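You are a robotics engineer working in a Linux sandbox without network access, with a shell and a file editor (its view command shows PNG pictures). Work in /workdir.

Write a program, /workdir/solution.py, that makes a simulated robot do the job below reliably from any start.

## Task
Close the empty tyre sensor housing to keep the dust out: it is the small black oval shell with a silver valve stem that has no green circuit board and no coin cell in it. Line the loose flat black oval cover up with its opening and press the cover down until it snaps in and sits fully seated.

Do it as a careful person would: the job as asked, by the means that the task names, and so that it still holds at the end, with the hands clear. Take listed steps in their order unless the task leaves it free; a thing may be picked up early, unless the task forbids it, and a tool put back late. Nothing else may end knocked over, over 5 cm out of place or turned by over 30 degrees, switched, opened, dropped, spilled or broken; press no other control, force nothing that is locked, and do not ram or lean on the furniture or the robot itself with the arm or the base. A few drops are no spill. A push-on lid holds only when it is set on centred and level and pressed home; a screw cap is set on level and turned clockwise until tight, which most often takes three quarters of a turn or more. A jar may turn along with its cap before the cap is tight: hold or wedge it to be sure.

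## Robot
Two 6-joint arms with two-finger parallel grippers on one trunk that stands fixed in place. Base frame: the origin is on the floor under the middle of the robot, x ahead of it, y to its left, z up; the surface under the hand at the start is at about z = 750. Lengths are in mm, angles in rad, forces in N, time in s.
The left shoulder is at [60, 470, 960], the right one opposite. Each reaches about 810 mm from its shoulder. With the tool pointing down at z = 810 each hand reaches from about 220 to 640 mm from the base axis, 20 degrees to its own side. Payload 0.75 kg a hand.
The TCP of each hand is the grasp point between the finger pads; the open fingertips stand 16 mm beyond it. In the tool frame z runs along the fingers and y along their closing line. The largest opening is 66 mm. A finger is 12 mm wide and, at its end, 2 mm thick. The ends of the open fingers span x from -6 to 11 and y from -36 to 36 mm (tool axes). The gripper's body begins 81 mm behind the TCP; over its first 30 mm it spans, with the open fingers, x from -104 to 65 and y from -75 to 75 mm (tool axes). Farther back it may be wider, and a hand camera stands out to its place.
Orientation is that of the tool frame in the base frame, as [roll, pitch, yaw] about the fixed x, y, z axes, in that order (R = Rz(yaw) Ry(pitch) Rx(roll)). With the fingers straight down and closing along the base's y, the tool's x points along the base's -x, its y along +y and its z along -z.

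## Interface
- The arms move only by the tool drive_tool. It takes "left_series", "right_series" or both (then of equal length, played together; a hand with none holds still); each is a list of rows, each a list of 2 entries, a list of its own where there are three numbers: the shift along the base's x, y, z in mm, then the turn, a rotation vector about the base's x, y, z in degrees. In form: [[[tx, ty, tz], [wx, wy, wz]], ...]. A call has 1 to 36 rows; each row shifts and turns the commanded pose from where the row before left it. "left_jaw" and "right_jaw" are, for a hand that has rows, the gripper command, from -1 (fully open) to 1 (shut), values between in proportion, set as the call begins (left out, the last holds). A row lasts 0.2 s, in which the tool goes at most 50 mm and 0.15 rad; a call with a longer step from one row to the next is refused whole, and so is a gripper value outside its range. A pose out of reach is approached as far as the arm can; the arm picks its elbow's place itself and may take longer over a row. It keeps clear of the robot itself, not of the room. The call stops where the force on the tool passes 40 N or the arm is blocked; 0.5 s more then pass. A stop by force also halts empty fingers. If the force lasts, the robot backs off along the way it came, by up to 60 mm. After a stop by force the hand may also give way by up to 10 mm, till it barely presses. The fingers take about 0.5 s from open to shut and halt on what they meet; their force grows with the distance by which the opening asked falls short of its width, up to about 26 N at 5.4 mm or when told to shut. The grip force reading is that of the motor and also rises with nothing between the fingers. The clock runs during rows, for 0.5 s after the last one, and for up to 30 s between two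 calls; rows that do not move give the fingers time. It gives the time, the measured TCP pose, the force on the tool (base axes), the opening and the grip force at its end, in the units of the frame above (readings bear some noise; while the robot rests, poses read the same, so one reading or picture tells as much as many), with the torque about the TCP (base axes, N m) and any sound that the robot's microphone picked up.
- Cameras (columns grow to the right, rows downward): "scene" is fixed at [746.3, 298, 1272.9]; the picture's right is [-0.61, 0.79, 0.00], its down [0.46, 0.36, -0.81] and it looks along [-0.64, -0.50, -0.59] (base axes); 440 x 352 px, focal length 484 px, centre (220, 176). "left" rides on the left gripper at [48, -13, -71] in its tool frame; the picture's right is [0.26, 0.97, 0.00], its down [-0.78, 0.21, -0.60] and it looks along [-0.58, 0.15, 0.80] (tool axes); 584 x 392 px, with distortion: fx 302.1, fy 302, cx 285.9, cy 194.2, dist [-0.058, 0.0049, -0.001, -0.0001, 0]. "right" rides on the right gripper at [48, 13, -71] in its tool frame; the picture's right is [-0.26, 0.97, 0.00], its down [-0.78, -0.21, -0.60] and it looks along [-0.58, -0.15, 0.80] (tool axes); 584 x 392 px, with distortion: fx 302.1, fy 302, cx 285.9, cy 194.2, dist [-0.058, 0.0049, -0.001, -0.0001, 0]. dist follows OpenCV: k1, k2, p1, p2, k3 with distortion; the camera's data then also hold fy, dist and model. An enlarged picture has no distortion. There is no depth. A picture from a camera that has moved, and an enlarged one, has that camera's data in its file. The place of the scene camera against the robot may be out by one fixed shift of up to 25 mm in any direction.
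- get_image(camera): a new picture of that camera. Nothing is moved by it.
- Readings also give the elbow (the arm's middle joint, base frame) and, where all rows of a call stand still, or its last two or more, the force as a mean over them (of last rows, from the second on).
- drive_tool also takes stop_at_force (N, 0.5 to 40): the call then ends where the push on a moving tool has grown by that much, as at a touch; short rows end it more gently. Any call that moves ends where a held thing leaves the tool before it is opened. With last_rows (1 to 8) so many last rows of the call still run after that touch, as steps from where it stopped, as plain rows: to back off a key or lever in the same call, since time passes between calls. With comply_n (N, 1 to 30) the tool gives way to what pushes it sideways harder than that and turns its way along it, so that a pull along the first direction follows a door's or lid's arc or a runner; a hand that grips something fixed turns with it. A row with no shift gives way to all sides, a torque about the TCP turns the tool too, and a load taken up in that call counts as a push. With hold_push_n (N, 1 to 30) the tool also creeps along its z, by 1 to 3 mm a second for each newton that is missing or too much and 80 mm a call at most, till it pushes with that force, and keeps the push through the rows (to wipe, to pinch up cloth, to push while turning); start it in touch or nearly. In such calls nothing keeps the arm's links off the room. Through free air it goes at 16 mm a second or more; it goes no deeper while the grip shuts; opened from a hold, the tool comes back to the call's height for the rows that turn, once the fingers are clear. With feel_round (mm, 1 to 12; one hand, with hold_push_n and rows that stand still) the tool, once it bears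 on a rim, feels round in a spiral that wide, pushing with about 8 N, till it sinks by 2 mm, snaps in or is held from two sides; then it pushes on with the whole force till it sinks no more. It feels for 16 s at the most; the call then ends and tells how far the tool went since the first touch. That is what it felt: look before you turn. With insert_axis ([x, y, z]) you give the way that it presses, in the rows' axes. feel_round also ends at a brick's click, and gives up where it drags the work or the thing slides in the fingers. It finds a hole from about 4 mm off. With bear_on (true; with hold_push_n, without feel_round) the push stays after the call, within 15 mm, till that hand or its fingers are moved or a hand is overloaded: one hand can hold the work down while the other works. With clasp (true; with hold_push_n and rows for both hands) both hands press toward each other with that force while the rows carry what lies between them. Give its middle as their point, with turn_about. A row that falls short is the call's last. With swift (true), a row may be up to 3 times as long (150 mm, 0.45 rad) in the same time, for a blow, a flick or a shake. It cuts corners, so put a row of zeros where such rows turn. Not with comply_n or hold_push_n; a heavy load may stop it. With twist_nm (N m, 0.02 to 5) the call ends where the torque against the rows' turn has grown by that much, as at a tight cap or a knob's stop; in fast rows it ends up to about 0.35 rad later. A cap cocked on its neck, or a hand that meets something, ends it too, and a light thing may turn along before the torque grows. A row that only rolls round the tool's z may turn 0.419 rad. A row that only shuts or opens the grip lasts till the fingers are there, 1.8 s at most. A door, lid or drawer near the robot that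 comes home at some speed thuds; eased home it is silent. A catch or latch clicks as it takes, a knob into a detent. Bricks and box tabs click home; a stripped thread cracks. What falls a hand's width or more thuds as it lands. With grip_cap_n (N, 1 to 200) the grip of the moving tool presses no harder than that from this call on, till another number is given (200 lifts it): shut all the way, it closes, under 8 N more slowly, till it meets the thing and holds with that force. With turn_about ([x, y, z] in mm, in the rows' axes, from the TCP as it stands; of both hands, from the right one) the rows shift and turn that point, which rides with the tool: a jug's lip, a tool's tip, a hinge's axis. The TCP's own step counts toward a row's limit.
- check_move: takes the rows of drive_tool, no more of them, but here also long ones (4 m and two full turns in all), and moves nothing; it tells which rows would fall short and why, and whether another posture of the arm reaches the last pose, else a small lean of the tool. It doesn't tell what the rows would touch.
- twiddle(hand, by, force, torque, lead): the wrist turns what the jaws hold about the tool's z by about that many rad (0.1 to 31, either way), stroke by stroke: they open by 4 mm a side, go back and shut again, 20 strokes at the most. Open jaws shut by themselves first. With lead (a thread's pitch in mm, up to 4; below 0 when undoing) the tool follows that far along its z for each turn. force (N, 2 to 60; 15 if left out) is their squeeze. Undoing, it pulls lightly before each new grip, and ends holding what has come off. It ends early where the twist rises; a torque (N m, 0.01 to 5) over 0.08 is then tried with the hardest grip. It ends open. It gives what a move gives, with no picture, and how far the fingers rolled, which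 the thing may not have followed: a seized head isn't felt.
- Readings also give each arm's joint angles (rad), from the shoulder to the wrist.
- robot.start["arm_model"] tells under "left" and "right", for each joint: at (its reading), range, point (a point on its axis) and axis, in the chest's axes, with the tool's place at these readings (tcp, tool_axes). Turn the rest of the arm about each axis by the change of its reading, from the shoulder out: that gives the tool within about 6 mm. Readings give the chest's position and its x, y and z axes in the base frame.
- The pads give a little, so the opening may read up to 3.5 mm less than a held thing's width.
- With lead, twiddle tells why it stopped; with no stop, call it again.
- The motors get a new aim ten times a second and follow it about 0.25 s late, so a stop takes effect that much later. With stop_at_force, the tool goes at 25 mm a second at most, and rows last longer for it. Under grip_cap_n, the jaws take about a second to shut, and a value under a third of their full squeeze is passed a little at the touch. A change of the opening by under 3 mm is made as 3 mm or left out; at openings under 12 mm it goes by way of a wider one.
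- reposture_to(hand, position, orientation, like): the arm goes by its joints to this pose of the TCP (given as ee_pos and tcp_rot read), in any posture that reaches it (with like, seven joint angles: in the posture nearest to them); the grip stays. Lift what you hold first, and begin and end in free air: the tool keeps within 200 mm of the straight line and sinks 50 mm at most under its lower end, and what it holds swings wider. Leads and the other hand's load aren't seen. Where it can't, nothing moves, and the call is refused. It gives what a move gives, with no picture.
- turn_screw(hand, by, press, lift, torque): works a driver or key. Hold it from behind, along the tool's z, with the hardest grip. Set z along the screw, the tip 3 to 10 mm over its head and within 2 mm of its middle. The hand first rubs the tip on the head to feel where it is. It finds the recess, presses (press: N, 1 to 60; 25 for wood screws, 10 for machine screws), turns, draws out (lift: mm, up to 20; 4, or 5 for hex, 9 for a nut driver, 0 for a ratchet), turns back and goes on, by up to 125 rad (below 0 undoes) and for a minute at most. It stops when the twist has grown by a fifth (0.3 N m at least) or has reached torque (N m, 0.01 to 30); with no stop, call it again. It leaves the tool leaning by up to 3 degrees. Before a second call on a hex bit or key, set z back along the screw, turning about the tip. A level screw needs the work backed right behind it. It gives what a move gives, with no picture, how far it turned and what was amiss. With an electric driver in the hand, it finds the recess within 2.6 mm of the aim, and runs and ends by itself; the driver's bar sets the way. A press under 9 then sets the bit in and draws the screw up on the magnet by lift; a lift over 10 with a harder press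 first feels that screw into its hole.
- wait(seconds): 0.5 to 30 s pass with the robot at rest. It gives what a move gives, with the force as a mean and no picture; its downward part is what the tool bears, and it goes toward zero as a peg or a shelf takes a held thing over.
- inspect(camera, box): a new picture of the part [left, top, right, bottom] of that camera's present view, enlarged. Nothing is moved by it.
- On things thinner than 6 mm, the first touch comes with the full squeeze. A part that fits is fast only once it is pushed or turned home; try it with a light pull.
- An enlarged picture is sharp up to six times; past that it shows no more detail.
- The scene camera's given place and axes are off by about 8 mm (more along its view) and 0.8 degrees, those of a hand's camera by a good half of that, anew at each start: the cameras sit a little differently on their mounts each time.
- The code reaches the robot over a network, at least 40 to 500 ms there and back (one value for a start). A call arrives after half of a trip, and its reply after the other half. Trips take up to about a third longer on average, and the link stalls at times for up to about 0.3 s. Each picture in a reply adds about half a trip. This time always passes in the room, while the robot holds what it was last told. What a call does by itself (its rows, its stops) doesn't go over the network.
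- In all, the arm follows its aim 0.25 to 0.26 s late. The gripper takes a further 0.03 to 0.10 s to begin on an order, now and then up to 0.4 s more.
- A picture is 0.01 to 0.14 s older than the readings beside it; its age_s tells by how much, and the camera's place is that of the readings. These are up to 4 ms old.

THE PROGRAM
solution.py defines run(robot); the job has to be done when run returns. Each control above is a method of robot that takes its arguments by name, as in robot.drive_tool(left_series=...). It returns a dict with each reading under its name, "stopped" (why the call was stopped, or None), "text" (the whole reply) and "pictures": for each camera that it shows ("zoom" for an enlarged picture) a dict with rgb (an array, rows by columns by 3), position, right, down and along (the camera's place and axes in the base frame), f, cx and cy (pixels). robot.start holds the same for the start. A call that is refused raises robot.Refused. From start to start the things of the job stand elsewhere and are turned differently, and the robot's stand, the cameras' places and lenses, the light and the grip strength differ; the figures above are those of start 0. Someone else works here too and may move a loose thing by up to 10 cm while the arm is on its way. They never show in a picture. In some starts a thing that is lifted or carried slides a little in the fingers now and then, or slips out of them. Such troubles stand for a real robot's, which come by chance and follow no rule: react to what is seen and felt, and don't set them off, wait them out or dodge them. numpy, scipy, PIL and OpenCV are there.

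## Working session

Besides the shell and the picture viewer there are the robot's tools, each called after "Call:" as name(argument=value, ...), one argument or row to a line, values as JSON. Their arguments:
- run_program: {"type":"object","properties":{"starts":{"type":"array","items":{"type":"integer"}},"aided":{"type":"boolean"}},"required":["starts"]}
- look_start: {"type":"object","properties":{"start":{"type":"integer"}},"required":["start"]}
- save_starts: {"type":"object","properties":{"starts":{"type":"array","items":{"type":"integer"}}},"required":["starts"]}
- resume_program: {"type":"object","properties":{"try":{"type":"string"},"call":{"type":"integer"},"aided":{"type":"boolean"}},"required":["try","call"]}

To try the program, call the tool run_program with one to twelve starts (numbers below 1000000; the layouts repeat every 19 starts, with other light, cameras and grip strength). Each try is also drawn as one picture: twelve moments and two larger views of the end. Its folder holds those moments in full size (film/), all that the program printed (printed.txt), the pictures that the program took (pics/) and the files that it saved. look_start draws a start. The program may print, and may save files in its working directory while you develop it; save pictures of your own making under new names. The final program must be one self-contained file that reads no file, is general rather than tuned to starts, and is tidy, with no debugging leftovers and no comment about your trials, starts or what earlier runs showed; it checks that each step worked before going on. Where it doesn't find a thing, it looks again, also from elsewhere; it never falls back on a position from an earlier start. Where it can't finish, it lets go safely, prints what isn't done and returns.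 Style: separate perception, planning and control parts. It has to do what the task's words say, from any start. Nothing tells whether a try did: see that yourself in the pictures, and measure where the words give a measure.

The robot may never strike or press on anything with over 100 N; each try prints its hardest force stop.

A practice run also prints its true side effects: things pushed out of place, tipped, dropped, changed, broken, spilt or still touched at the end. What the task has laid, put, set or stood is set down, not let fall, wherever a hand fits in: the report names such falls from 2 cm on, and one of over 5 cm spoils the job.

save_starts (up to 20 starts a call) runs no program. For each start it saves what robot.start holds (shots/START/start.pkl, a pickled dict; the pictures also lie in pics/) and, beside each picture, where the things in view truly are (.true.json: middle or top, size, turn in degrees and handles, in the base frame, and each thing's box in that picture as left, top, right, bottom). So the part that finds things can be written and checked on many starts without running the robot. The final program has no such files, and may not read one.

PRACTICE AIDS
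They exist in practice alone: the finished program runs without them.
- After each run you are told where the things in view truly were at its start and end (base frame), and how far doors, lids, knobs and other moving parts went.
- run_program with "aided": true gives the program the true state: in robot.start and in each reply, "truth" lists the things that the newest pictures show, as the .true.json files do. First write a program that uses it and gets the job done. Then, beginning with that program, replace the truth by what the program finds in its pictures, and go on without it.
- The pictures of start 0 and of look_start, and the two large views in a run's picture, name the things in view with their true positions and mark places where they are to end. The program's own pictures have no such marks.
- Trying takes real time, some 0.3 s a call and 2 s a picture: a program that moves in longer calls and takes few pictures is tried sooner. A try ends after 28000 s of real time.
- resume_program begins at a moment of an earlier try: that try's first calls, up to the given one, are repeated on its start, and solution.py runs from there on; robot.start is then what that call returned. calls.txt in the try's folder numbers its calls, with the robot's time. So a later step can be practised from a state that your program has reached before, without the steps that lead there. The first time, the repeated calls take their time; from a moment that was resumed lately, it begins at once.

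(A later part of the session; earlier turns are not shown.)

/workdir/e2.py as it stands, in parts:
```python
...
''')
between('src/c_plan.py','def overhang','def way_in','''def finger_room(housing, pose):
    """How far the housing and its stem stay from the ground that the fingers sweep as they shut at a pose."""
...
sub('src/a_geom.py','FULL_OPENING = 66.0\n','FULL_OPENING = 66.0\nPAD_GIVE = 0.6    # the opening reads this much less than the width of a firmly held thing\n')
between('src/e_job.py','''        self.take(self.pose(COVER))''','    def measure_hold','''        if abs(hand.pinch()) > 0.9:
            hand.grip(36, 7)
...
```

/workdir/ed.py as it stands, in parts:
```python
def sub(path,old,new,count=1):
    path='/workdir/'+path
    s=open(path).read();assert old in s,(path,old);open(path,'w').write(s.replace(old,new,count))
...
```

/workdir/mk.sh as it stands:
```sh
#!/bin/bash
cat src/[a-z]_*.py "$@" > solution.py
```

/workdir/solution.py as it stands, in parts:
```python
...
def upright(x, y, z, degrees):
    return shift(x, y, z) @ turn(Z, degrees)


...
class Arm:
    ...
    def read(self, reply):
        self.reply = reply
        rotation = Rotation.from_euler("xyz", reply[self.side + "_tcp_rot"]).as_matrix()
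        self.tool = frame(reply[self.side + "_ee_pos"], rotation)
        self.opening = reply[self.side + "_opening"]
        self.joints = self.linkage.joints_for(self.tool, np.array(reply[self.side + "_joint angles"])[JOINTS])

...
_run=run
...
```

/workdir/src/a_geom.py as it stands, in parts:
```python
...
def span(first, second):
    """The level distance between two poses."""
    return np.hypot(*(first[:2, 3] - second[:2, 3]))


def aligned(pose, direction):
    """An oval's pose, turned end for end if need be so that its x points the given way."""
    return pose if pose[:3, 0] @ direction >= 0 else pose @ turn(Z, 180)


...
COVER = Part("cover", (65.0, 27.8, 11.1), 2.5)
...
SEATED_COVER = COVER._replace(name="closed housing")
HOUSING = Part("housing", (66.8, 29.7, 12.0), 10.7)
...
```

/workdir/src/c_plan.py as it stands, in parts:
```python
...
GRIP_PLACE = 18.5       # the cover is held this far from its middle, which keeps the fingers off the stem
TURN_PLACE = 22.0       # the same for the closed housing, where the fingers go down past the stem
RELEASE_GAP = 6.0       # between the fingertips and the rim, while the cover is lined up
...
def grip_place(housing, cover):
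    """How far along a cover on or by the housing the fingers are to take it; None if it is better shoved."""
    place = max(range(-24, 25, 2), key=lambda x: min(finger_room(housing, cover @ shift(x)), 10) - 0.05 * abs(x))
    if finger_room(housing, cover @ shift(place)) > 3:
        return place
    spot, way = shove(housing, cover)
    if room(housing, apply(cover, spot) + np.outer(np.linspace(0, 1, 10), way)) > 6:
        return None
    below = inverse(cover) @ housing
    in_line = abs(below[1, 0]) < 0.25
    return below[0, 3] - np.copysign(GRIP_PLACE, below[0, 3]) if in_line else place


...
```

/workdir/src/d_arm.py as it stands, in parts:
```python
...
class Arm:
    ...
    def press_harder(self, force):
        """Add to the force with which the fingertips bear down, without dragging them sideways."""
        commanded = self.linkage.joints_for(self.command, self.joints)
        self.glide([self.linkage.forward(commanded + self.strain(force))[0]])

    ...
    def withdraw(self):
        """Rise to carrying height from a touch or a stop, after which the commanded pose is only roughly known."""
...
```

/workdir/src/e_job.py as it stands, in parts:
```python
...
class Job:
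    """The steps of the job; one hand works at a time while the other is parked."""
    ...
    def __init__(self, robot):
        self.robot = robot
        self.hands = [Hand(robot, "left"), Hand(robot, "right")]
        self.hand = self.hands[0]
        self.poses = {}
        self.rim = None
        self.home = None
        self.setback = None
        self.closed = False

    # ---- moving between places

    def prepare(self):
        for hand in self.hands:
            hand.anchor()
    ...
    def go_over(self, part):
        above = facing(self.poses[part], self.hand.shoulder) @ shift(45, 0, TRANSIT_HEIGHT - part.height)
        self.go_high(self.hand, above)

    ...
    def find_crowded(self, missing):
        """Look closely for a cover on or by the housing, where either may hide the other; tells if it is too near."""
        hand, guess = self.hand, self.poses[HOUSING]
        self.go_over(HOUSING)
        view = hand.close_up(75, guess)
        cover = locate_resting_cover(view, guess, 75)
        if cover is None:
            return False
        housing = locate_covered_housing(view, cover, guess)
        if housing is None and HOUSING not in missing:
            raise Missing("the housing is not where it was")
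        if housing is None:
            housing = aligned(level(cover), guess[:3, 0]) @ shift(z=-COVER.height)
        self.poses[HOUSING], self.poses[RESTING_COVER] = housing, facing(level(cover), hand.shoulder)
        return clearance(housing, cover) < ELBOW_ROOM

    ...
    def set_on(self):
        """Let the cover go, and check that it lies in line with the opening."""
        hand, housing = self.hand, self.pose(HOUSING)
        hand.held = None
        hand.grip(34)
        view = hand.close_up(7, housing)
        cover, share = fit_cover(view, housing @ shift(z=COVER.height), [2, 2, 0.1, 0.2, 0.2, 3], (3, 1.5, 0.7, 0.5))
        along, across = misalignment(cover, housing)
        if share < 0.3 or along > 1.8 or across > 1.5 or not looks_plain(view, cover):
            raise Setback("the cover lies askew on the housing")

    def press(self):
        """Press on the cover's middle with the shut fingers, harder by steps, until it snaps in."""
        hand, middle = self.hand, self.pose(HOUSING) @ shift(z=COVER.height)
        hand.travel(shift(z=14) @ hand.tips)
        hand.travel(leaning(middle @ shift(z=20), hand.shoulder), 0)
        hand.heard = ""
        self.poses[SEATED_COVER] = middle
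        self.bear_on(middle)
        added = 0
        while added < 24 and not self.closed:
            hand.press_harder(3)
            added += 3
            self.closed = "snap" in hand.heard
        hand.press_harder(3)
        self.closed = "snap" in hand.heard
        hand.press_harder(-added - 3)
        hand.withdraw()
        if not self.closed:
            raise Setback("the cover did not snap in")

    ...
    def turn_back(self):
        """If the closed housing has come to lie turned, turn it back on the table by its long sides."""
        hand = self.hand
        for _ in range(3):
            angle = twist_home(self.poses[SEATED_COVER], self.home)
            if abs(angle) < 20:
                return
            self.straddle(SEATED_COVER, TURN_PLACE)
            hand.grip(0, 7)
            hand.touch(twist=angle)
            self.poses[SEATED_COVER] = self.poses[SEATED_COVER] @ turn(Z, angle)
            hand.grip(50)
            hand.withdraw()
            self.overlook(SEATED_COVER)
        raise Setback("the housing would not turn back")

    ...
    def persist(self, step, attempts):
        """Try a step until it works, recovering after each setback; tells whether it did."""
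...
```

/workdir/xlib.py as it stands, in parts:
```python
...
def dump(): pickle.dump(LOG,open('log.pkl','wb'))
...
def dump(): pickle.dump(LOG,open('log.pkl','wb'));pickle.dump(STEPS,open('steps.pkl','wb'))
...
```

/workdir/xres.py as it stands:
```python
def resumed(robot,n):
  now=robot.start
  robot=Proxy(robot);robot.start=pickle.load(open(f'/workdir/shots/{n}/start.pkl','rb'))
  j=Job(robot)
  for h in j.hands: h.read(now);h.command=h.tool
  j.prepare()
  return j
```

```bash
cd /workdir && cat ed.py && python3 - <<'E'
from ed import *
sub('e_job.py','''        added = 0
        while added < 24 and not self.closed:
            hand.press_harder(3)
            added += 3
            self.closed = "snap" in hand.heard
        hand.press_harder(3)
        self.closed = "snap" in hand.heard
        hand.press_harder(-added - 3)
        hand.withdraw()
        if not self.closed:
''','''        added = 0
        while added < 24 and not self.closed:
            hand.press_harder(3)
            added += 3
        hand.press_harder(3)
        hand.press_harder(-added - 3)
        hand.withdraw()
        if not self.closed:
''')
sub('e_job.py','''        hand.heard = ""
''','')
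sub('e_job.py','''        self.setback = None
        self.closed = False
''','''        self.setback = None

    @property
    def closed(self):
        """Whether the cover was heard to snap in, and has not popped out since."""
        return any(hand.heard.rfind("snap") > hand.heard.rfind("pop") for hand in self.hands)
''')
sub('e_job.py','across > 1.5','across > 1.4')
E
sed -n 1,30p src/e_job.py
```

```text
def sub(path,old,new,count=1):
    path='/workdir/'+path
    s=open(path).read();assert old in s,(path,old);open(path,'w').write(s.replace(old,new,count))
def between(path,a,b,new):
    path='/workdir/'+path
    s=open(path).read();i=s.index(a);j=s.index(b,i) if b else len(s);open(path,'w').write(s[:i]+new+s[j:])


# ---------------------------------------------------------------- the job

class Job:
    """The steps of the job; one hand works at a time while the other is parked."""

    LOOKOUTS = [(250, 110), (360, 120), (300, 20), (400, 220), (220, 220)]

    def __init__(self, robot):
        self.robot = robot
        self.hands = [Hand(robot, "left"), Hand(robot, "right")]
        self.hand = self.hands[0]
        self.poses = {}
        self.rim = None
        self.home = None
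        self.setback = None
        self.closed = False

    # ---- moving between places

    def prepare(self):
        for hand in self.hands:
            hand.anchor()
            self.park(hand)
            hand.mount = locate_camera([hand.start_picture, hand.picture()], hand.mount, hand.opening)

    def park(self, hand):
        self.go_high(hand, upright(250, np.copysign(380, hand.shoulder[1, 3]), 950, 180))
Traceback (most recent call last):
  File "<stdin>", line 2, in <module>
  File "/workdir/ed.py", line 3, in sub
    s=open(path).read();assert old in s,(path,old);open(path,'w').write(s.replace(old,new,count))
      ~~~~^^^^^^
FileNotFoundError: [Errno 2] No such file or directory: '/workdir/e_job.py'
```

```bash
cd /workdir && python3 - <<'E'
from ed import *
P='src/e_job.py'
sub(P,'''        added = 0
        while added < 24 and not self.closed:
            hand.press_harder(3)
            added += 3
            self.closed = "snap" in hand.heard
        hand.press_harder(3)
        self.closed = "snap" in hand.heard
        hand.press_harder(-added - 3)
''','''        added = 0
        while added < 24 and not self.closed:
            hand.press_harder(3)
            added += 3
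        hand.press_harder(3)
        hand.press_harder(-added - 3)
''')
sub(P,'''        self.setback = None
        self.closed = False
''','''        self.setback = None

    @property
    def closed(self):
        """Whether the cover has snapped in under a press, and has not popped out since."""
        heard = self.hand.heard
        return SEATED_COVER in self.poses and heard.rfind("snap") > heard.rfind("pop")
''')
sub(P,'across > 1.5','across > 1.4')
sub(P,'''        hand, guess = self.hand, self.poses[HOUSING]
        self.go_over(HOUSING)
''','''        if missing == [HOUSING] and span(self.poses[HOUSING], self.poses[COVER]) > 65:
            self.poses[HOUSING] = aligned(self.poses[COVER], self.poses[HOUSING][:3, 0])
        hand, guess = self.hand, self.poses[HOUSING]
        self.go_over(HOUSING)
''')
E
cat src/f_run.py; grep -n "SETBACK\|take_off\|grip \|no cover\|no resting" runs/058_start7/dbg.txt | head -50 | cut -c1-160
```

```text
def run(robot):
    job = Job(robot)
    if job.persist(job.prepare, 3):
        job.persist(job.close_housing, 12)
    if job.closed:
        if not job.persist(job.turn_back, 2):
            print("Not done: the housing is closed, but not turned back as it lay.")
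        if not job.persist(job.slide_back, 3):
            print("Not done: the housing is closed, but not back in its place.")
    else:
        print("Not done: the cover has not snapped into the housing.")
    if not job.persist(job.stand_clear, 3):
        print("Not done: the hand could not be parked.")
22:    grip 0 -> 0.0 [-0.68 -1.47 -2.8 ]
36:SETBACK PUSHED
41:[12] no cover [0.54, 0.24]
43:[13] no cover [0.0, 0.0]
45:[14] no cover [0.0, 0.0]
47:[15] no cover [0.78, 0.27]
85:    grip 0 -> 0.0 [-0.94 -0.85 -3.42]
103:    grip 0 -> 0.0 [-0.93 -0.83 -4.19]
129:    grip 0 -> 28.1 [-2.08 -0.37 -0.19]
130:    grip 0 -> 27.0 [-0.01 -0.2  -0.  ]
139:    grip 40 -> 39.8 [ 2.27 -0.13  0.29]
158:    grip 0 -> 28.1 [-3.55  0.55 -0.48]
159:    grip 0 -> 27.4 [-0.13  0.22 -0.  ]
183:    grip 34 -> 33.8 [ 0.32 -0.23  0.7 ]
187:SETBACK the cover lies askew on the housing
244:[112] c256 r straddle<take_off< cove mark rel [  21.35    3.21  -52.46   13.13    2.81 -179.4 ] abs [489.3 -92.3 760.2] 30.0 [0. 0.]
246:[113] c258 r straddle<take_off< cove mark rel [ 19.85   4.37 -34.1  -13.93  -2.21 179.34] abs [493.4 -94.5 755.5] 30.0 [0. 0.]
254:    grip 0 -> 30.9 [ 0.6   2.67 -0.23]
255:    grip 0 -> 30.9 [0. 0. 0.]
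256:    grip 0 -> 30.9 [0. 0. 0.]
257:    grip 0 -> 30.8 [-0.08  0.07 -0.  ]
258:    grip 0 -> 30.3 [-0.08  0.17 -0.  ]
259:    grip 37.3 -> 37.1 [ 1.21 -2.54  0.3 ]
266:    grip 0 -> 28.1 [-0.92 -0.43 -1.4 ]
268:    grip 0 -> 27.2 [ 0.1 -0.1  0. ]
285:    grip 40 -> 40.1 [-0.54 -0.95 -2.88]
342:[159] no resting cover
343:SETBACK the housing was not found
398:[205] no resting cover
399:SETBACK the housing was not found
455:[252] no resting cover
456:SETBACK the housing was not found
460:[254] no cover [0.48, 0.46]
462:[255] no cover [0.59, 0.16]
464:[256] no cover [0.17, 0.18]
466:[257] no cover [0.0, 0.0]
468:[258] no cover [0.0, 0.0]
472:[260] no cover [0.39, 0.33]
474:[261] no cover [0.0, 0.0]
476:[262] no cover [0.18, 0.14]
478:[263] no cover [0.0, 0.0]
480:[264] no cover [0.35, 0.0]
483:[266] no cover [0.38, 0.37]
485:[267] no cover [0.0, 0.0]
487:[268] no cover [0.0, 0.0]
525:[299] no resting cover
526:SETBACK the housing was not found
581:[345] no resting cover
582:SETBACK the housing was not found
637:[391] no resting cover
```

```bash
cd /workdir && cat > src/f_run.py <<'E'


def run(robot):
    job = Job(robot)
    if job.persist(job.prepare, 3):
        job.persist(job.close_housing, 12)
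    if job.closed and not job.persist(job.turn_back, 2):
        print("Not done: the housing is closed, but not turned back as it lay.")
    if job.closed and not job.persist(job.slide_back, 3):
        print("Not done: the housing is closed, but not back in its place.")
    if not job.persist(job.stand_clear, 3):
        print("Not done: the hand could not be parked.")
    if not job.closed:
        print("Not done: the cover is not snapped into the housing.")
E
cat xres.py x11.py; sed -n '236,300p' runs/058_start7/dbg.txt | cut -c1-170; ls shots | head -30
```

```text
def resumed(robot,n):
  now=robot.start
  robot=Proxy(robot);robot.start=pickle.load(open(f'/workdir/shots/{n}/start.pkl','rb'))
  j=Job(robot)
  for h in j.hands: h.read(now);h.command=h.tool
  j.prepare()
  return j
_run=run

def run(robot):
  try:
    j=resumed(robot,235)
    j.home=upright(492,-20,760.7,31)
    Job.prepare=lambda s:None
    globals()['Job']=lambda r:j
    _run(j.robot)
  except Exception as e: print(traceback.format_exc())
  finally: dump()
    travel l [250. 380. 950.] 180 err [-1.9 -0.4  3.2 -0.1 -0.3  0. ]
    travel r [ 455. -117.  860.] -151 err [ 0.4 -2.5 -5.8 -0.6  0.3  0.1]
[110] c252 r find_crowded<take_ cove mark rel [-41.05 -14.23 -90.12 -13.9   28.31 173.84] abs [483.7 -88.5 764. ] 27.0 [18.   9.9]
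[110] c252 r find_crowded<take_ hous 12/22 rel [-39.88 -14.52 -91.24  -2.6    1.53  -0.69] abs [482.5 -88.8 762.8] -151.8 [-2.3  0.9]
    travel r [484. -88. 849.] -153 err [ 1.  -0.6 -2.5  0.   0.2  0.2]
[111] c254 r separate<take_stoc cove mark rel [   4.83    3.05  -90.81    6.07    1.68 -177.12] abs [486.5 -89.5 755.5] 30.0 [0. 0.]
    grip_place -17.308724196589253 [-1.19  0.27  1.11  0.    0.   -1.19] -1.4837937879212628
    travel r [501. -81. 816.] -150 err [-1.2 -3.4 -0.2 -0.3  0.5 -0.1]
[112] c256 r straddle<take_off< cove mark rel [  21.35    3.21  -52.46   13.13    2.81 -179.4 ] abs [489.3 -92.3 760.2] 30.0 [0. 0.]
    travel r [504. -84. 792.] -150 err [-0.3 -0.5  0.1 -0.4 -0.1  0.1]
[113] c258 r straddle<take_off< cove mark rel [ 19.85   4.37 -34.1  -13.93  -2.21 179.34] abs [493.4 -94.5 755.5] 30.0 [0. 0.]
    travel r [508. -86. 770.] -150 err [-0.7 -0.1 -2.1  0.   0.2  0.1]
    settle 260 [ 0.38 -0.47 -0.63 -0.07 -0.14 -0.06]
    travel r [508. -85. 766.] -150 err [-0.3  0.4 -2.7  0.   0.   0. ]
      truth housing [482.0, -78.0, 763.0] 36.0 0 [750.0, 776.0]
    touch moved [  0.6    1.13 -11.08  -0.2    0.35   0.29] z 752.35 [-17.03, -14.64, 6.78]
    touch moved [ 0.33  0.32 -0.01  0.06 -0.1  -0.  ] z 752.34 [-15.84, -13.73, 8.29]
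      truth housing [479.0, -74.0, 763.0] 40.0 0 [750.0, 776.0]
    grip 0 -> 30.9 [ 0.6   2.67 -0.23]
    grip 0 -> 30.9 [0. 0. 0.]
    grip 0 -> 30.9 [0. 0. 0.]
    grip 0 -> 30.8 [-0.08  0.07 -0.  ]
    grip 0 -> 30.3 [-0.08  0.17 -0.  ]
    grip 37.3 -> 37.1 [ 1.21 -2.54  0.3 ]
    withdraw 791 [ 3.55  2.11 39.05  0.69 -0.86 -0.14]
    travel r [509. -81. 769.] -150 err [ 0.2 -0.2  2.   0.1 -0.2 -0.2]
    settle 283 [-0.26 -0.38  0.43 -0.52  0.56  0.6 ]
    settle 293 [-0.67 -0.54 -0.25 -0.8   0.93  0.19]
      truth housing [479.0, -74.0, 763.0] 38.0 0 [750.0, 776.0]
      truth housing [480.0, -74.0, 763.0] 37.0 0 [750.0, 776.0]
    grip 0 -> 28.1 [-0.92 -0.43 -1.4 ]
      truth housing [480.0, -74.0, 763.0] 36.0 0 [750.0, 776.0]
    grip 0 -> 27.2 [ 0.1 -0.1  0. ]
      truth housing [480.0, -74.0, 786.0] 35.0 1 [773.0, 799.0]
      truth housing [482.0, -74.0, 787.0] 35.0 1 [774.0, 800.0]
      truth housing [481.0, -74.0, 789.0] 35.0 1 [776.0, 803.0]
    travel r [510. -81. 792.] -149 err [-0.7  0.1 -3.3 -0.2  0.4 -0.1]
    withdraw 789 [ 0.41 -0.33 27.04 -0.78  0.67  0.05]
      truth housing [346.0, -52.0, 791.0] 36.0 2 [777.0, 804.0]
    travel r [375. -59. 792.] -150 err [-0.3 -0.9 -2.2 -0.4  0.1  0.2]
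      truth housing [364.0, -76.0, 801.0] 93.0 12 [780.0, 821.0]
    travel r [375. -59. 792.] -90 err [ 3.8  0.3  3.7  0.7 -0.3 -0.7]
      truth housing [359.0, -77.0, 770.0] 94.0 12 [750.0, 791.0]
    travel r [375. -59. 764.] -90 err [-0.7 -0.1  0.7 -0.1 -0.3  0.6]
      truth housing [359.0, -77.0, 769.0] 95.0 12 [748.0, 789.0]
    travel r [374. -59. 762.] -89 err [-0.1  0.   1.6  0.1 -0.1  0.1]
      truth housing [359.0, -78.0, 763.0] 94.0 0 [750.0, 776.0]
    touch moved [ 0.17 -0.33 -2.19 -0.12  0.11 -0.  ] z 761.61 [-4.91, -6.87, 7.83]
      truth housing [359.0, -82.0, 763.0] 90.0 0 [750.0, 776.0]
    grip 40 -> 40.1 [-0.54 -0.95 -2.88]
    withdraw 791 [ 0.99  1.75 32.38  0.17  0.   -0.06]
    travel r [375. -58. 860.] -89 err [ 0.4  0.4 -4.8 -0.5  0.4 -0. ]
    travel r [ 250. -110.  980.] 180 err [-0.7  1.5  2.4  0.6 -0.1  0.1]
      truth r cover [380.0, -87.0, 762.0] -97.0 0 [760.0, 763.0]
[115] c313 r scan<survey<take_s hous 12/87 rel [ -86.88  -29.11 -211.62    3.18    1.35 -102.03] abs [336.6 -77.  771.3] 78.1 [0.8 2.3]
[115] c313 r scan<survey<take_s cove 0.99 rel [-100.73  -26.91 -230.59    2.18   -5.76  -97.89] abs [350.5 -79.  752.3] 82.0 [ 5.1 -2.5]
[116] c314 r scan<survey<take_s hous 10/87 rel [ -80.08   -8.26 -218.19    1.19   -3.04   73.03] abs [329.8 -97.8 764.5] -106.8 [-0.9 -2.3]
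[117] c315 r scan<survey<take_s hous 5/42 rel [-118.67  -79.73 -218.44   -0.6    -2.96   12.9 ] abs [368.3 -26.3 765. ] -167.0 [-1.5 -2.6]
[118] c316 r scan<survey<take_s hous 11/83 rel [ -79.18  -62.11 -211.74    1.87   -2.47  -69.48] abs [328.8 -44.1 771.5] 110.6 [ 2.4 -1.4]
[119] c317 r scan<survey<take_s hous 2/37 rel [-123.98  163.93 -213.21    0.26    0.87 -168.09] abs [ 374.  -270.   767.7] 12.0 [0. 0.]
    travel r [ 250. -380.  950.] 180 err [-2.  -1.2  3.1  0.3 -0.7  0.1]
    travel l [250. 110. 980.] 180 err [ 1.2 -0.  -9.2  0.4  0.5  0.1]
[121] c321 l scan<survey<take_s hous 9/75 rel [-132.97  211.18 -220.48   -0.02    1.57  -87.34] abs [382.5 -99.5 747.7] 92.7 [-0.5  0.6]
[122] c322 l scan<survey<take_s hous 3/53 rel [-134.54   81.21 -214.89   -0.58    0.48    5.55] abs [383.9  30.4 754.1] -174.4 [-1.  0.]
[123] c323 l scan<survey<take_s hous 6/56 rel [-140.92  223.85 -217.13   -1.99    4.63  -15.69] abs [ 390.5 -112.2  750.9] 164.3 [-2.8  3.7]
0
1
10
11
12
13
14
15
16
17
18
2
235
3
4
5
6
7
8
9
```

```bash
cd /workdir && grep -n "" runs/058_start7/calls.txt | sed -n '305,316p' | cut -c1-200; head -12 runs/058_start7/dbg.txt | cut -c1-200; cat > x14.py <<'E'

def run(robot):
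  try:
    j=resumed(robot,7)
    j.home=upright(505,-50,760.7,30)
    j.poses[HOUSING]=upright(482.5,-88.8,762,-151.8)
    j.poses[COVER]=upright(350,-79,752.5,90)
    Job.prepare=lambda s:None
    globals()['Job']=lambda r:j
    _run(j.robot)
  except Exception as e: print(traceback.format_exc())
  finally: dump()
E
./mk.sh xlib.py xres.py x14.py; python3 -c "import ast;ast.parse(open('solution.py').read())"; awk 'length>120' src/*.py
```

```text
305:305 448.9 s drive_tool
306:306 450.1 s drive_tool
307:307 451.5 s drive_tool
308:308 453.0 s drive_tool
309:309 454.2 s reposture_to
310:310 455.9 s drive_tool
311:311 459.6 s drive_tool
312:312 460.0 s get_image
313:313 460.7 s inspect
314:314 461.5 s inspect
315:315 462.2 s inspect
316:316 462.9 s inspect
      truth housing [482.0, -4.0, 763.0] 31.0 0 [750.0, 776.0]
      truth r cover [450.0, 100.0, 751.0] -90.0 0 [750.0, 753.0]
    travel l [250. 380. 950.] 180 err [ 1.2 -0.9  5.4 -0.6 -1.1  0.1]
    travel r [ 250. -380.  950.] 180 err [ 1.8 -0.8  5.4  0.6 -1.6 -0.1]
    travel l [250. 110. 980.] 180 err [ 1.2  0.9 -4.3  0.6 -0.  -0. ]
[1] c9 l scan<survey<take_s hous 8/87 rel [-209.35   35.17 -227.8     0.29   -4.95  101.07] abs [460.5  78.  747.5] -78.8 [-3.1 -2.4]
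[1] c9 l scan<survey<take_s cove 0.92 rel [-204.58   27.72 -215.33   -1.17    4.53  -91.47] abs [455.8  85.3 760.1] 88.4 [-3.6  1.5]
[2] c10 l scan<survey<take_s hous 6/87 rel [-198.09   45.85 -221.9     6.13    3.58 -104.76] abs [449.3  67.3 753.3] 75.2 [0.9 5.5]
[3] c11 l scan<survey<take_s hous 6/87 rel [-215.1     6.44 -230.54   -0.76   -3.01  -88.04] abs [466.3 106.7 745.1] 91.9 [ 1.4 -3. ]
[4] c12 l scan<survey<take_s hous 3/59 rel [-137.69 -130.85 -215.54   -3.37   -3.36 -177.1 ] abs [389.  243.9 761.6] 2.7 [ 2.7 -2.3]
[5] c13 l scan<survey<take_s hous 3/58 rel [-124.45   82.38 -227.03   -1.12   -2.35  167.67] abs [375.6  30.8 747.8] -12.3 [-1.1  0.7]
    travel l [250. 380. 950.] 180 err [-0.8 -0.4  5.  -0.5 -0.7 -0.2]
```

```bash
cd /workdir && sed -i 's/j.home=upright(505,-50,760.7,30)/j.home=upright(470,16,760.7,31)/' x14.py && ./mk.sh xlib.py xres.py x14.py
```

```text
(no output)
```

Call:
resume_program(
  try="058_start7",
  call=311,
  aided=true,
)

```text
start 7: the program ran to its end; ended at 469 s after 6 calls; force stops 0; side effects: none; picture: runs/060_start7/film.png
truly, at the start (base frame, mm): empty sensor housing middle [482.0, -4.0, 763.0], turned 31.0 degrees; valve nut middle [478.0, 9.0, 764.0], turned to 0.0 degrees (shut 0.0, open 720.0); sensor cover middle [450.0, 100.0, 751.0], turned -90.0 degrees; old coin cell middle [650.0, -156.0, 753.0], turned -77.0 degrees; spares box lid middle [670.0, 176.0, 898.0], turned to -0.0 degrees (shut 0.0, open 150.0); sensor board middle [656.0, -181.0, 753.0], turned -77.0 degrees; nail brush middle [540.0, 430.0, 767.0], turned -115.0 degrees; zip bag flap middle [676.0, -56.0, 752.0], turned to -0.0 degrees (shut 0.0, open 120.0); zip bag middle [687.0, -70.0, 753.0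], turned -90.0 degrees; new coin cell middle [699.0, -85.0, 753.0], turned 28.0 degrees; spares box middle [672.0, 184.0, 825.0], turned -21.0 degrees; zip bag flap middle [716.0, -157.0, 752.0], turned to -0.0 degrees (shut 0.0, open 120.0); new coin cell middle [734.0, -137.0, 755.0], turned -66.0 degrees; zip bag middle [725.0, -171.0, 753.0], turned -90.0 degrees; zip bag middle [749.0, -123.0, 755.0], turned -90.0 degrees; new coin cell middle [738.0, -184.0, 753.0], turned -132.0 degrees
truly, at the end (base frame, mm): empty sensor housing middle [359.0, -82.0, 763.0], turned 90.0 degrees; lamp switch middle [333.0, 586.0, 786.0], slid to 12.0 (shut 0.0, open 12.0); nail brush middle [540.0, 430.0, 767.0], turned -115.0 degrees; valve nut middle [346.0, -78.0, 764.0], turned to 0.0 degrees (shut 0.0, open 720.0); sensor cover middle [380.0, -87.0, 762.0], turned -97.0 degrees; bare sensor board middle [572.0, -547.0, 753.0], turned -95.0 degrees; tester button middle [600.0, -593.0, 774.0], slid to -0.0 (shut 0.0, open 2.0)
truly, parts that move: valve nut turns from 0 (shut) to 720 (open) degrees: 0 at the start, 0 to 0 on the way, 0 at the end; spares box lid turns from 0 (shut) to 150 (open) degrees: -0 at the start, -0 to -0 on the way, -0 at the end; zip bag flap turns from 0 (shut) to 120 (open) degrees: -0 at the start, -0 to -0 on the way, -0 at the end; zip bag flap turns from 0 (shut) to 120 (open) degrees: -0 at the start, -0 to -0 on the way, -0 at the end; lamp switch slides from 0 (shut) to 12 (open) mm: 12 at the start, 12 to 12 on the way, 12 at the end; zip bag flap turns from 0 (shut) to 120 (open) degrees: -0 at the start, -0 to -0 on the way, -0 at the end; valve nut turns from 0 (shut) to 720 (open) degrees: 0 at the start, 0 to 0 on the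 way, 0 at the end; valve nut turns from 0 (shut) to 720 (open) degrees: 0 at the start, 0 to 0 on the way, 0 at the end
Traceback (most recent call last):
  File "solution.py", line 1542, in run
    _run(j.robot)
    ^^^^
NameError: name '_run' is not defined. Did you mean: 'run'?
```

```bash
cd /workdir && sed -i '1i _run=run' x14.py && ./mk.sh xlib.py xres.py x14.py
```

```text
(no output)
```

Call:
resume_program(
  try="058_start7",
  call=311,
  aided=true,
)

```text
start 7: the program ran to its end; ended at 801 s after 233 calls; force stops 0; side effects: housing empty nut was changed; picture: runs/061_start7/film.png
truly, at the start (base frame, mm): empty sensor housing middle [482.0, -4.0, 763.0], turned 31.0 degrees; valve nut middle [478.0, 9.0, 764.0], turned to 0.0 degrees (shut 0.0, open 720.0); sensor cover middle [450.0, 100.0, 751.0], turned -90.0 degrees; old coin cell middle [650.0, -156.0, 753.0], turned -77.0 degrees; spares box lid middle [670.0, 176.0, 898.0], turned to -0.0 degrees (shut 0.0, open 150.0); sensor board middle [656.0, -181.0, 753.0], turned -77.0 degrees; nail brush middle [540.0, 430.0, 767.0], turned -115.0 degrees; zip bag flap middle [676.0, -56.0, 752.0], turned to -0.0 degrees (shut 0.0, open 120.0); zip bag middle [687.0, -70.0, 753.0], turned -90.0 degrees; new coin cell middle [699.0, -85.0, 753.0], turned 28.0 degrees; spares box middle [672.0, 184.0, 825.0], turned -21.0 degrees; zip bag flap middle [716.0, -157.0, 752.0], turned to -0.0 degrees (shut 0.0, open 120.0); new coin cell middle [734.0, -137.0, 755.0], turned -66.0 degrees; zip bag middle [725.0, -171.0, 753.0], turned -90.0 degrees; zip bag middle [749.0, -123.0, 755.0], turned -90.0 degrees; new coin cell middle [738.0, -184.0, 753.0], turned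 -132.0 degrees
truly, at the end (base frame, mm): empty sensor housing middle [475.0, 29.0, 763.0], turned 35.0 degrees; lamp switch middle [333.0, 586.0, 786.0], slid to 12.0 (shut 0.0, open 12.0); nail brush middle [540.0, 430.0, 767.0], turned -115.0 degrees; bare sensor board middle [572.0, -547.0, 753.0], turned -95.0 degrees; tester button middle [600.0, -593.0, 774.0], slid to -0.0 (shut 0.0, open 2.0)
truly, parts that move: valve nut turns from 0 (shut) to 720 (open) degrees: 0 at the start, 0 to 26.5 on the way, 26.5 at the end; spares box lid turns from 0 (shut) to 150 (open) degrees: -0 at the start, -0 to -0 on the way, -0 at the end; zip bag flap turns from 0 (shut) to 120 (open) degrees: -0 at the start, -0 to -0 on the way, -0 at the end; zip bag flap turns from 0 (shut) to 120 (open) degrees: -0 at the start, -0 to -0 on the way, -0 at the end; lamp switch slides from 0 (shut) to 12 (open) mm: 12 at the start, 12 to 12 on the way, 12 at the end; tester button slides from 0 (shut) to 2 (open) mm: -0 at the start, -0 to -0 on the way, -0 at the end; zip bag flap turns from 0 (shut) to 120 (open) degrees: -0 at the start, -0 to -0 on the way, -0 at the end; zip bag flap turns from 0 (shut) to 120 (open) degrees: -0 at the start, -0 to -0 on the way, -0 at the end
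```

```bash
cd /workdir && cat runs/061_start7/printed.txt | tail -5; grep -v "no cover\|scan<" runs/061_start7/dbg.txt | cut -c1-165 | awk 'NR>8' | grep -v "travel\|rim d\|settle" | head -130
```

```text
[46] c69 r find_crowded<take_ cove mark rel [-42.71  23.42 -88.32  16.23  -0.81 178.28] abs [371.2 -86.1 761.1] 81.0 [ -0. -10.]
[46] c69 r find_crowded<take_ hous 8/11 rel [-48.21  20.7  -90.72  -3.72   2.25   4.33] abs [369.2 -80.3 758.7] -93.7 [-4.1  2. ]
[47] c71 r separate<take_stoc cove mark rel [ -2.05  -2.32 -84.51   0.18   0.04 179.49] abs [370.9 -85.2 760.2] 81.0 [0. 0.]
    grip_place 13.067393874897483 [ 5.67  2.33  2.41  0.    0.   -5.26] -2.594229419447606
[48] c73 r straddle<take_off< cove mark rel [ -12.95    4.84  -57.68  -16.26    0.43 -178.71] abs [374.2 -87.2 761.1] 81.0 [ -0. -10.]
[49] c75 r straddle<take_off< cove mark rel [ -11.45    4.48  -32.65  -15.68    0.02 -179.19] abs [376.6 -89.2 761.1] 81.0 [ -0. -10.]
      truth housing [361.0, -79.0, 763.0] 85.0 0 [750.0, 776.0]
    touch moved [  0.04  -0.16 -18.98  -0.2    0.22  -0.  ] z 752.32 [-4.21, -4.4, 5.12]
    touch moved [ 0.11 -0.   -0.1   0.   -0.    0.11] z 752.22 [-0.97, -0.96, 9.52]
      truth housing [356.0, -76.0, 763.0] 84.0 1 [750.0, 776.0]
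      truth housing [356.0, -76.0, 763.0] 84.0 1 [749.0, 776.0]
    grip 0 -> 30.8 [-3.22  1.05 -0.38]
    grip 0 -> 30.8 [ 0.14  0.13 -0.01]
    grip 0 -> 30.6 [ 0.01 -0.    0.  ]
    grip 0 -> 30.4 [0.1 0.1 0. ]
    grip 0 -> 29.9 [0.1 0.2 0. ]
      truth housing [356.0, -76.0, 763.0] 84.0 0 [750.0, 776.0]
    grip 36.9 -> 37.2 [ 2.66 -0.16  0.18]
    withdraw 791 [ 1.41  1.76 39.34  0.58 -0.38 -0.  ]
      truth housing [356.0, -76.0, 763.0] 84.0 2 [748.0, 777.0]
      truth housing [356.0, -76.0, 763.0] 84.0 2 [749.0, 777.0]
    grip 0 -> 27.4 [0.05 0.09 0.6 ]
      truth housing [356.0, -76.0, 763.0] 84.0 0 [750.0, 776.0]
    grip 0 -> 26.9 [0.42 0.28 0.41]
    withdraw 789 [ 1.92  1.   25.46  0.35 -0.4   0.05]
    touch moved [ 0.83 -0.07 -9.71  0.11 -0.11  0.  ] z 752.3 [1.29, 1.59, 7.32]
    grip 40 -> 39.6 [ 0.51  0.1  -0.4 ]
    withdraw 793 [ 0.17  1.35 41.28  0.17 -0.29 -0.12]
      truth r cover [334.0, -181.0, 751.0] -86.0 0 [750.0, 753.0]
[53] c127 r overlook<draw_near hous 78/87 rel [-52.61  -4.71 -94.46  -5.17   3.33  -1.38] abs [364.1 -76.2 761.9] -98.1 [-5.4  2.7]
[54] c129 r overlook<draw_near cove 1.0 rel [ -55.28    1.52 -109.46    5.96    4.32  177.26] abs [ 325.1 -174.6  753.9] 91.1 [ 2.9 -3.8]
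[55] c131 r pick_up<fetch<pers cove 1.0 rel [-16.81   2.13 -41.52  -0.3   -0.79 179.02] abs [ 334.1 -183.5  752.7] 90.4 [-0.5  0.5]
[56] c133 r pick_up<fetch<pers cove 0.98 rel [-19.79   3.11 -18.63  -0.25  -1.02 179.56] abs [ 335.5 -183.5  753.5] 90.0 [-0.3  0.3]
[57] c140 r pick_up<fetch<pers cove 1.0 rel [ -18.02    0.08   -9.96    0.63   -1.25 -179.7 ] abs [ 336.2 -184.1  752.5] 89.9 [0.1 0.1]
    touch moved [-0.45 -0.95 -6.49 -0.16  0.11 -0.18] z 751.42 [-1.09, -2.64, 8.11]
[58] c143 r pick_up<fetch<pers cove 0.99 rel [ -19.44    2.92    1.12    0.25    0.18 -179.63] abs [ 336.4 -184.8  752.6] 89.9 [-0.6  0.1]
    grip 0 -> 28.6 [-3.93  0.23 -0.18]
    grip 0 -> 27.5 [-0.09  0.1  -0.  ]
    withdraw 794 [ 2.44  3.34 42.75  0.51 -0.46  0.13]
      truth r cover [333.0, -178.0, 794.0] -92.0 1 [792.0, 796.0]
[59] c150 r measure_hold<pick_ cove [1.0, 1.0, 1.0, 1.0, 1.0] rel [-19.84   1.87   2.18   0.28  -0.23  -6.33] abs [ 333.7 -180.8  796.3] -96.6 [0.4 0.2]
      truth r cover [378.0, -42.0, 792.0] -95.0 2 [790.0, 794.0]
[60] c153 r line_up<persist hous 47/50 rel [ 15.12  -2.12 -31.04  -1.58  -1.06  -6.29] abs [372.5 -80.5 761.3] -98.5 [-1.7 -0.9]
      truth r cover [378.0, -50.0, 782.0] -95.0 1 [780.0, 784.0]
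[62] c156 r line_up<persist hous 38/43 rel [  7.07  -1.1  -21.4    0.18   0.61  -6.21] abs [373.7 -79.7 761. ] -98.4 [-0.4  0.7]
      truth r cover [374.0, -67.0, 774.0] -95.0 1 [772.0, 776.0]
      truth r cover [374.0, -75.0, 772.0] -95.0 1 [770.0, 774.0]
      truth r cover [375.0, -76.0, 768.0] -94.0 0 [766.0, 769.0]
      truth r cover [375.0, -77.0, 768.0] -95.0 0 [766.0, 769.0]
    grip 34 -> 33.5 [-0.25 -0.13  0.  ]
      truth r cover [375.0, -77.0, 762.0] -96.0 0 [761.0, 764.0]
[67] c174 r set_on<persist cove 0.72 rel [-20.42   2.69  -4.75  -0.06  -0.59  -7.94] abs [376.8 -79.6 763.7] -99.7 [0.2 0. ]
      truth housing [357.0, -75.0, 763.0] 84.0 0 [750.0, 776.0]
    touch moved [  0.89   1.27 -10.43   0.25  -0.33  -0.03] z 765.39 [1.42, 1.44, 7.59]
    press_harder 3 moved [ 0.24  0.04 -0.32  0.15 -0.14  0.01] z 765.08 [9.3, 9.9, 13.4]
    press_harder 3 moved [ 0.    0.03  0.09  0.12 -0.02 -0.05] z 765.17 [-4.1, -3.0, 14.9]
      truth housing [357.0, -75.0, 763.0] 85.0 0 [750.0, 776.0]
    press_harder 3 moved [ 0.03 -0.14 -0.09 -0.13 -0.09  0.05] z 765.07 [6.9, 6.5, 17.1]
      truth housing [357.0, -75.0, 763.0] 84.0 0 [750.0, 776.0]
   call 184 drive_tool ['heard: snap'] None
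    press_harder 3 moved [-0.04 -0.53 -1.09 -0.09  0.13 -0.07] z 763.99 [1.8, 3.1, 19.0]
      truth housing [357.0, -75.0, 763.0] 85.0 0 [750.0, 776.0]
    press_harder 3 moved [ 0.15 -0.11 -0.1  -0.03 -0.1   0.23] z 763.88 [-1.3, -0.2, 22.3]
    press_harder -15 moved [-0.28  0.21  0.51  0.04  0.28  0.  ] z 764.39 [-10.8, -13.4, 8.1]
    withdraw 791 [-1.51 -0.75 26.6   0.17  0.38  0.01]
      truth r cover [376.0, -77.0, 761.0] -96.0 0 [759.0, 762.0]
[68] c192 r straddle<turn_back cove seat rel [ -25.53   -0.61  -60.86    0.21   -0.26 -177.57] abs [375.8 -76.9 763.2] 84.0 [0. 0.]
[69] c194 r straddle<turn_back cove seat rel [-17.95   0.39 -37.47  -1.16   0.49 177.02] abs [376.9 -78.2 763.2] 81.0 [0. 0.]
    touch moved [  0.71   0.1  -21.5   -0.    -0.13  -0.23] z 753.23 [2.1, 2.14, 5.32]
    touch moved [-0.08  0.01 -1.21  0.05 -0.07  0.  ] z 752.02 [0.93, -0.5, 9.14]
      truth housing [358.0, -75.0, 763.0] 86.0 0 [750.0, 776.0]
    grip 0 -> 30.4 [ 2.   -0.48 -0.02]
      truth housing [375.0, -70.0, 764.0] 36.0 2 [750.0, 778.0]
    touch moved [ -5.23  -0.09  -0.22   2.88  -2.49 -49.6 ] z 751.79 [6.72, 3.26, 10.5]
      truth housing [375.0, -70.0, 763.0] 37.0 0 [750.0, 776.0]
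    grip 50 -> 49.1 [ 3.22 -4.22  0.38]
    withdraw 794 [ 2.44  6.49 42.    0.9  -0.91 -0.38]
      truth r cover [386.0, -85.0, 761.0] -144.0 0 [759.0, 762.0]
[70] c210 r overlook<turn_back cove seat rel [ -38.58    1.67 -107.36   -0.33    0.33 -174.4 ] abs [371.6 -83.1 763.2] 36.0 [0. 0.]
[71] c212 r slide<slide_back<p cove seat rel [ 16.06  20.65 -59.51 -29.7   -8.86 174.  ] abs [384.1 -91.9 763.2] 33.0 [0. 0.]
[72] c214 r slide<slide_back<p cove seat rel [   6.08    6.78  -33.05   30.83    9.09 -176.89] abs [388.1 -93.8 763.2] 33.0 [0. 0.]
    grip 0 -> 0.0 [-0.2 -0.3 -1.1]
      truth housing [377.0, -67.0, 763.0] 37.0 0 [750.0, 776.0]
    touch moved [ 2.27  1.78 -8.5  -0.06  0.1  -0.06] z 764.49 [-7.44, -7.52, 7.0]
      truth housing [475.0, 29.0, 763.0] 35.0 0 [750.0, 776.0]
    touch moved [94.73 96.84  0.01  0.47 -0.45  0.01] z 764.5 [-16.05, -16.59, 7.26]
    withdraw 790 [ 2.64  2.3  25.91  0.33 -0.13  0.09]
      truth r cover [486.0, 13.0, 761.0] -146.0 0 [759.0, 762.0]
[73] c232 r overlook<slide_bac cove seat rel [ -29.71  -11.44 -112.7    13.55    3.66 -176.57] abs [475.1  14.9 763.2] 36.0 [0. 0.]
```

View /workdir/runs/061_start7/film.png

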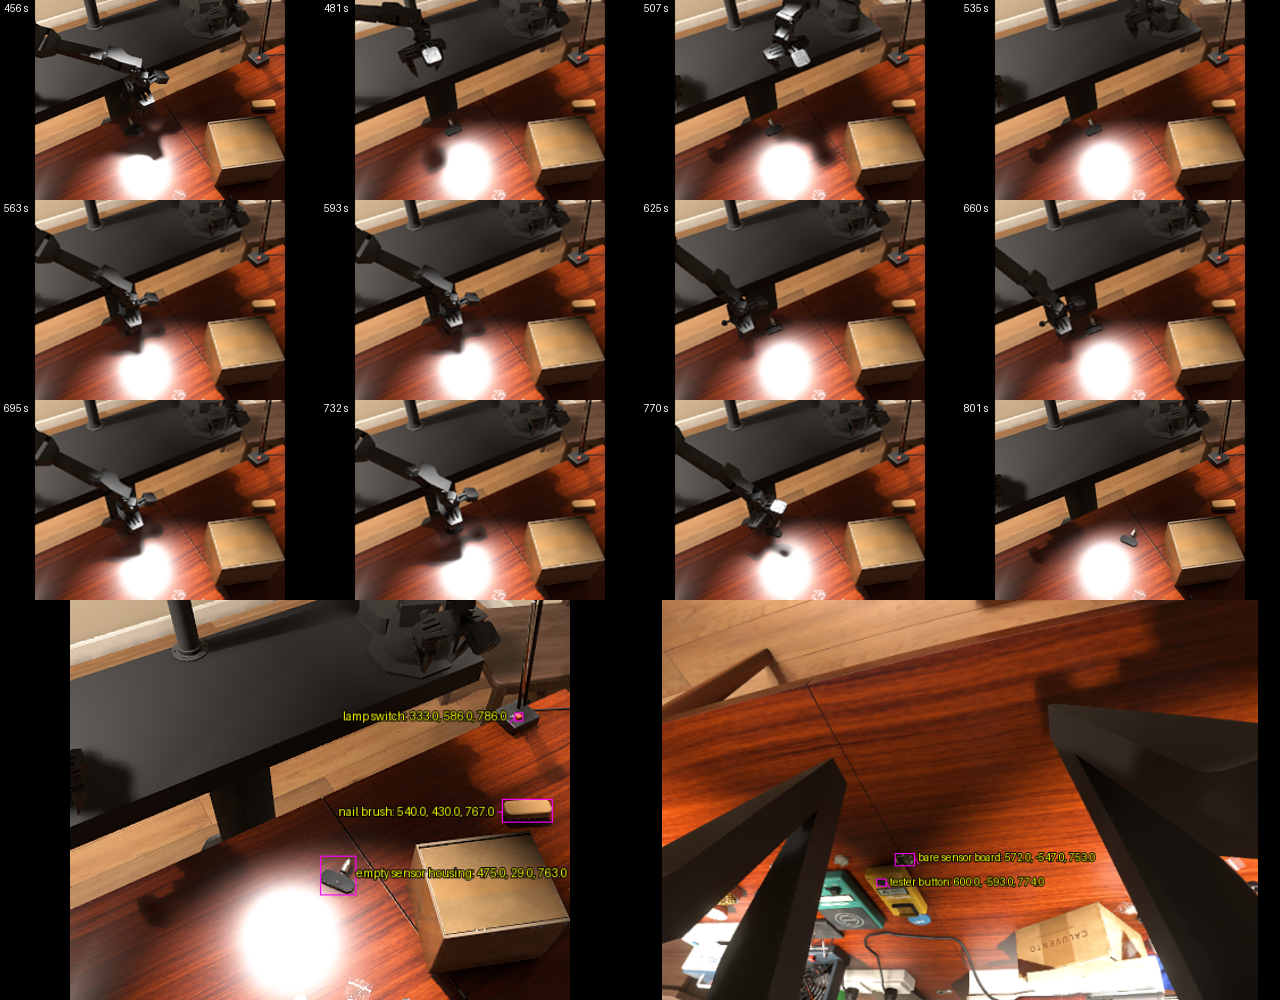

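```bash
cd /workdir && python3 - <<'E'
from ed import *
P='src/c_plan.py'
sub(P,'''    in_line = abs(below[1, 0]) < 0.25
    return below[0, 3] - np.copysign(GRIP_PLACE, below[0, 3]) if in_line else place
''','''    in_line, overhang = abs(below[1, 0]) < 0.25, -below[0, 3]
    return np.sign(overhang or 1) * (LOW_PLACE - max(abs(overhang) - 6, 0)) if in_line else place
''')
sub(P,'''TURN_PLACE = 22.0       # the same for the closed housing, where the fingers go down past the stem''','''LOW_PLACE = 22.0        # the same for a cover on the housing, where the fingers go down past the stem''')
sub('src/e_job.py','TURN_PLACE','LOW_PLACE')
E
grep -n "TURN_PLACE\|LOW_PLACE" src/*.py x*.py; ./mk.sh xlib.py xres.py x14.py
```

```text
src/c_plan.py:9:LOW_PLACE = 22.0        # the same for a cover on the housing, where the fingers go down past the stem
src/c_plan.py:83:    return np.sign(overhang or 1) * (LOW_PLACE - max(abs(overhang) - 6, 0)) if in_line else place
src/e_job.py:402:            self.straddle(SEATED_COVER, LOW_PLACE)
```

Call:
resume_program(
  try="058_start7",
  call=311,
  aided=true,
)

```text
start 7: the program ran to its end; ended at 790 s after 227 calls; force stops 0; side effects: none; picture: runs/062_start7/film.png
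truly, at the start (base frame, mm): empty sensor housing middle [482.0, -4.0, 763.0], turned 31.0 degrees; valve nut middle [478.0, 9.0, 764.0], turned to 0.0 degrees (shut 0.0, open 720.0); sensor cover middle [450.0, 100.0, 751.0], turned -90.0 degrees; old coin cell middle [650.0, -156.0, 753.0], turned -77.0 degrees; spares box lid middle [670.0, 176.0, 898.0], turned to -0.0 degrees (shut 0.0, open 150.0); sensor board middle [656.0, -181.0, 753.0], turned -77.0 degrees; nail brush middle [540.0, 430.0, 767.0], turned -115.0 degrees; zip bag flap middle [676.0, -56.0, 752.0], turned to -0.0 degrees (shut 0.0, open 120.0); zip bag middle [687.0, -70.0, 753.0], turned -90.0 degrees; new coin cell middle [699.0, -85.0, 753.0], turned 28.0 degrees; spares box middle [672.0, 184.0, 825.0], turned -21.0 degrees; zip bag flap middle [716.0, -157.0, 752.0], turned to -0.0 degrees (shut 0.0, open 120.0); new coin cell middle [734.0, -137.0, 755.0], turned -66.0 degrees; zip bag middle [725.0, -171.0, 753.0], turned -90.0 degrees; zip bag middle [749.0, -123.0, 755.0], turned -90.0 degrees; new coin cell middle [738.0, -184.0, 753.0], turned -132.0 degrees
truly, at the end (base frame, mm): empty sensor housing middle [474.0, 28.0, 763.0], turned 32.0 degrees; lamp switch middle [333.0, 586.0, 786.0], slid to 12.0 (shut 0.0, open 12.0); nail brush middle [540.0, 430.0, 767.0], turned -115.0 degrees; bare sensor board middle [572.0, -547.0, 753.0], turned -95.0 degrees; tester button middle [600.0, -593.0, 774.0], slid to -0.0 (shut 0.0, open 2.0)
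truly, parts that move: valve nut turns from 0 (shut) to 720 (open) degrees: 0 at the start, 0 to 0 on the way, 0 at the end; spares box lid turns from 0 (shut) to 150 (open) degrees: -0 at the start, -0 to -0 on the way, -0 at the end; zip bag flap turns from 0 (shut) to 120 (open) degrees: -0 at the start, -0 to -0 on the way, -0 at the end; zip bag flap turns from 0 (shut) to 120 (open) degrees: -0 at the start, -0 to -0 on the way, -0 at the end; lamp switch slides from 0 (shut) to 12 (open) mm: 12 at the start, 12 to 12 on the way, 12 at the end; tester button slides from 0 (shut) to 2 (open) mm: -0 at the start, -0 to -0 on the way, -0 at the end; zip bag flap turns from 0 (shut) to 120 (open) degrees: -0 at the start, -0 to -0 on the way, -0 at the end; zip bag flap turns from 0 (shut) to 120 (open) degrees: -0 at the start, -0 to -0 on the way, -0 at the end
```

```bash
cd /workdir && ./mk.sh && awk 'length>120' solution.py; python3 -m pyflakes solution.py 2>&1 | head; cp solution.py old/final_063.py
```

```text
python3.13: No module named pyflakes
```

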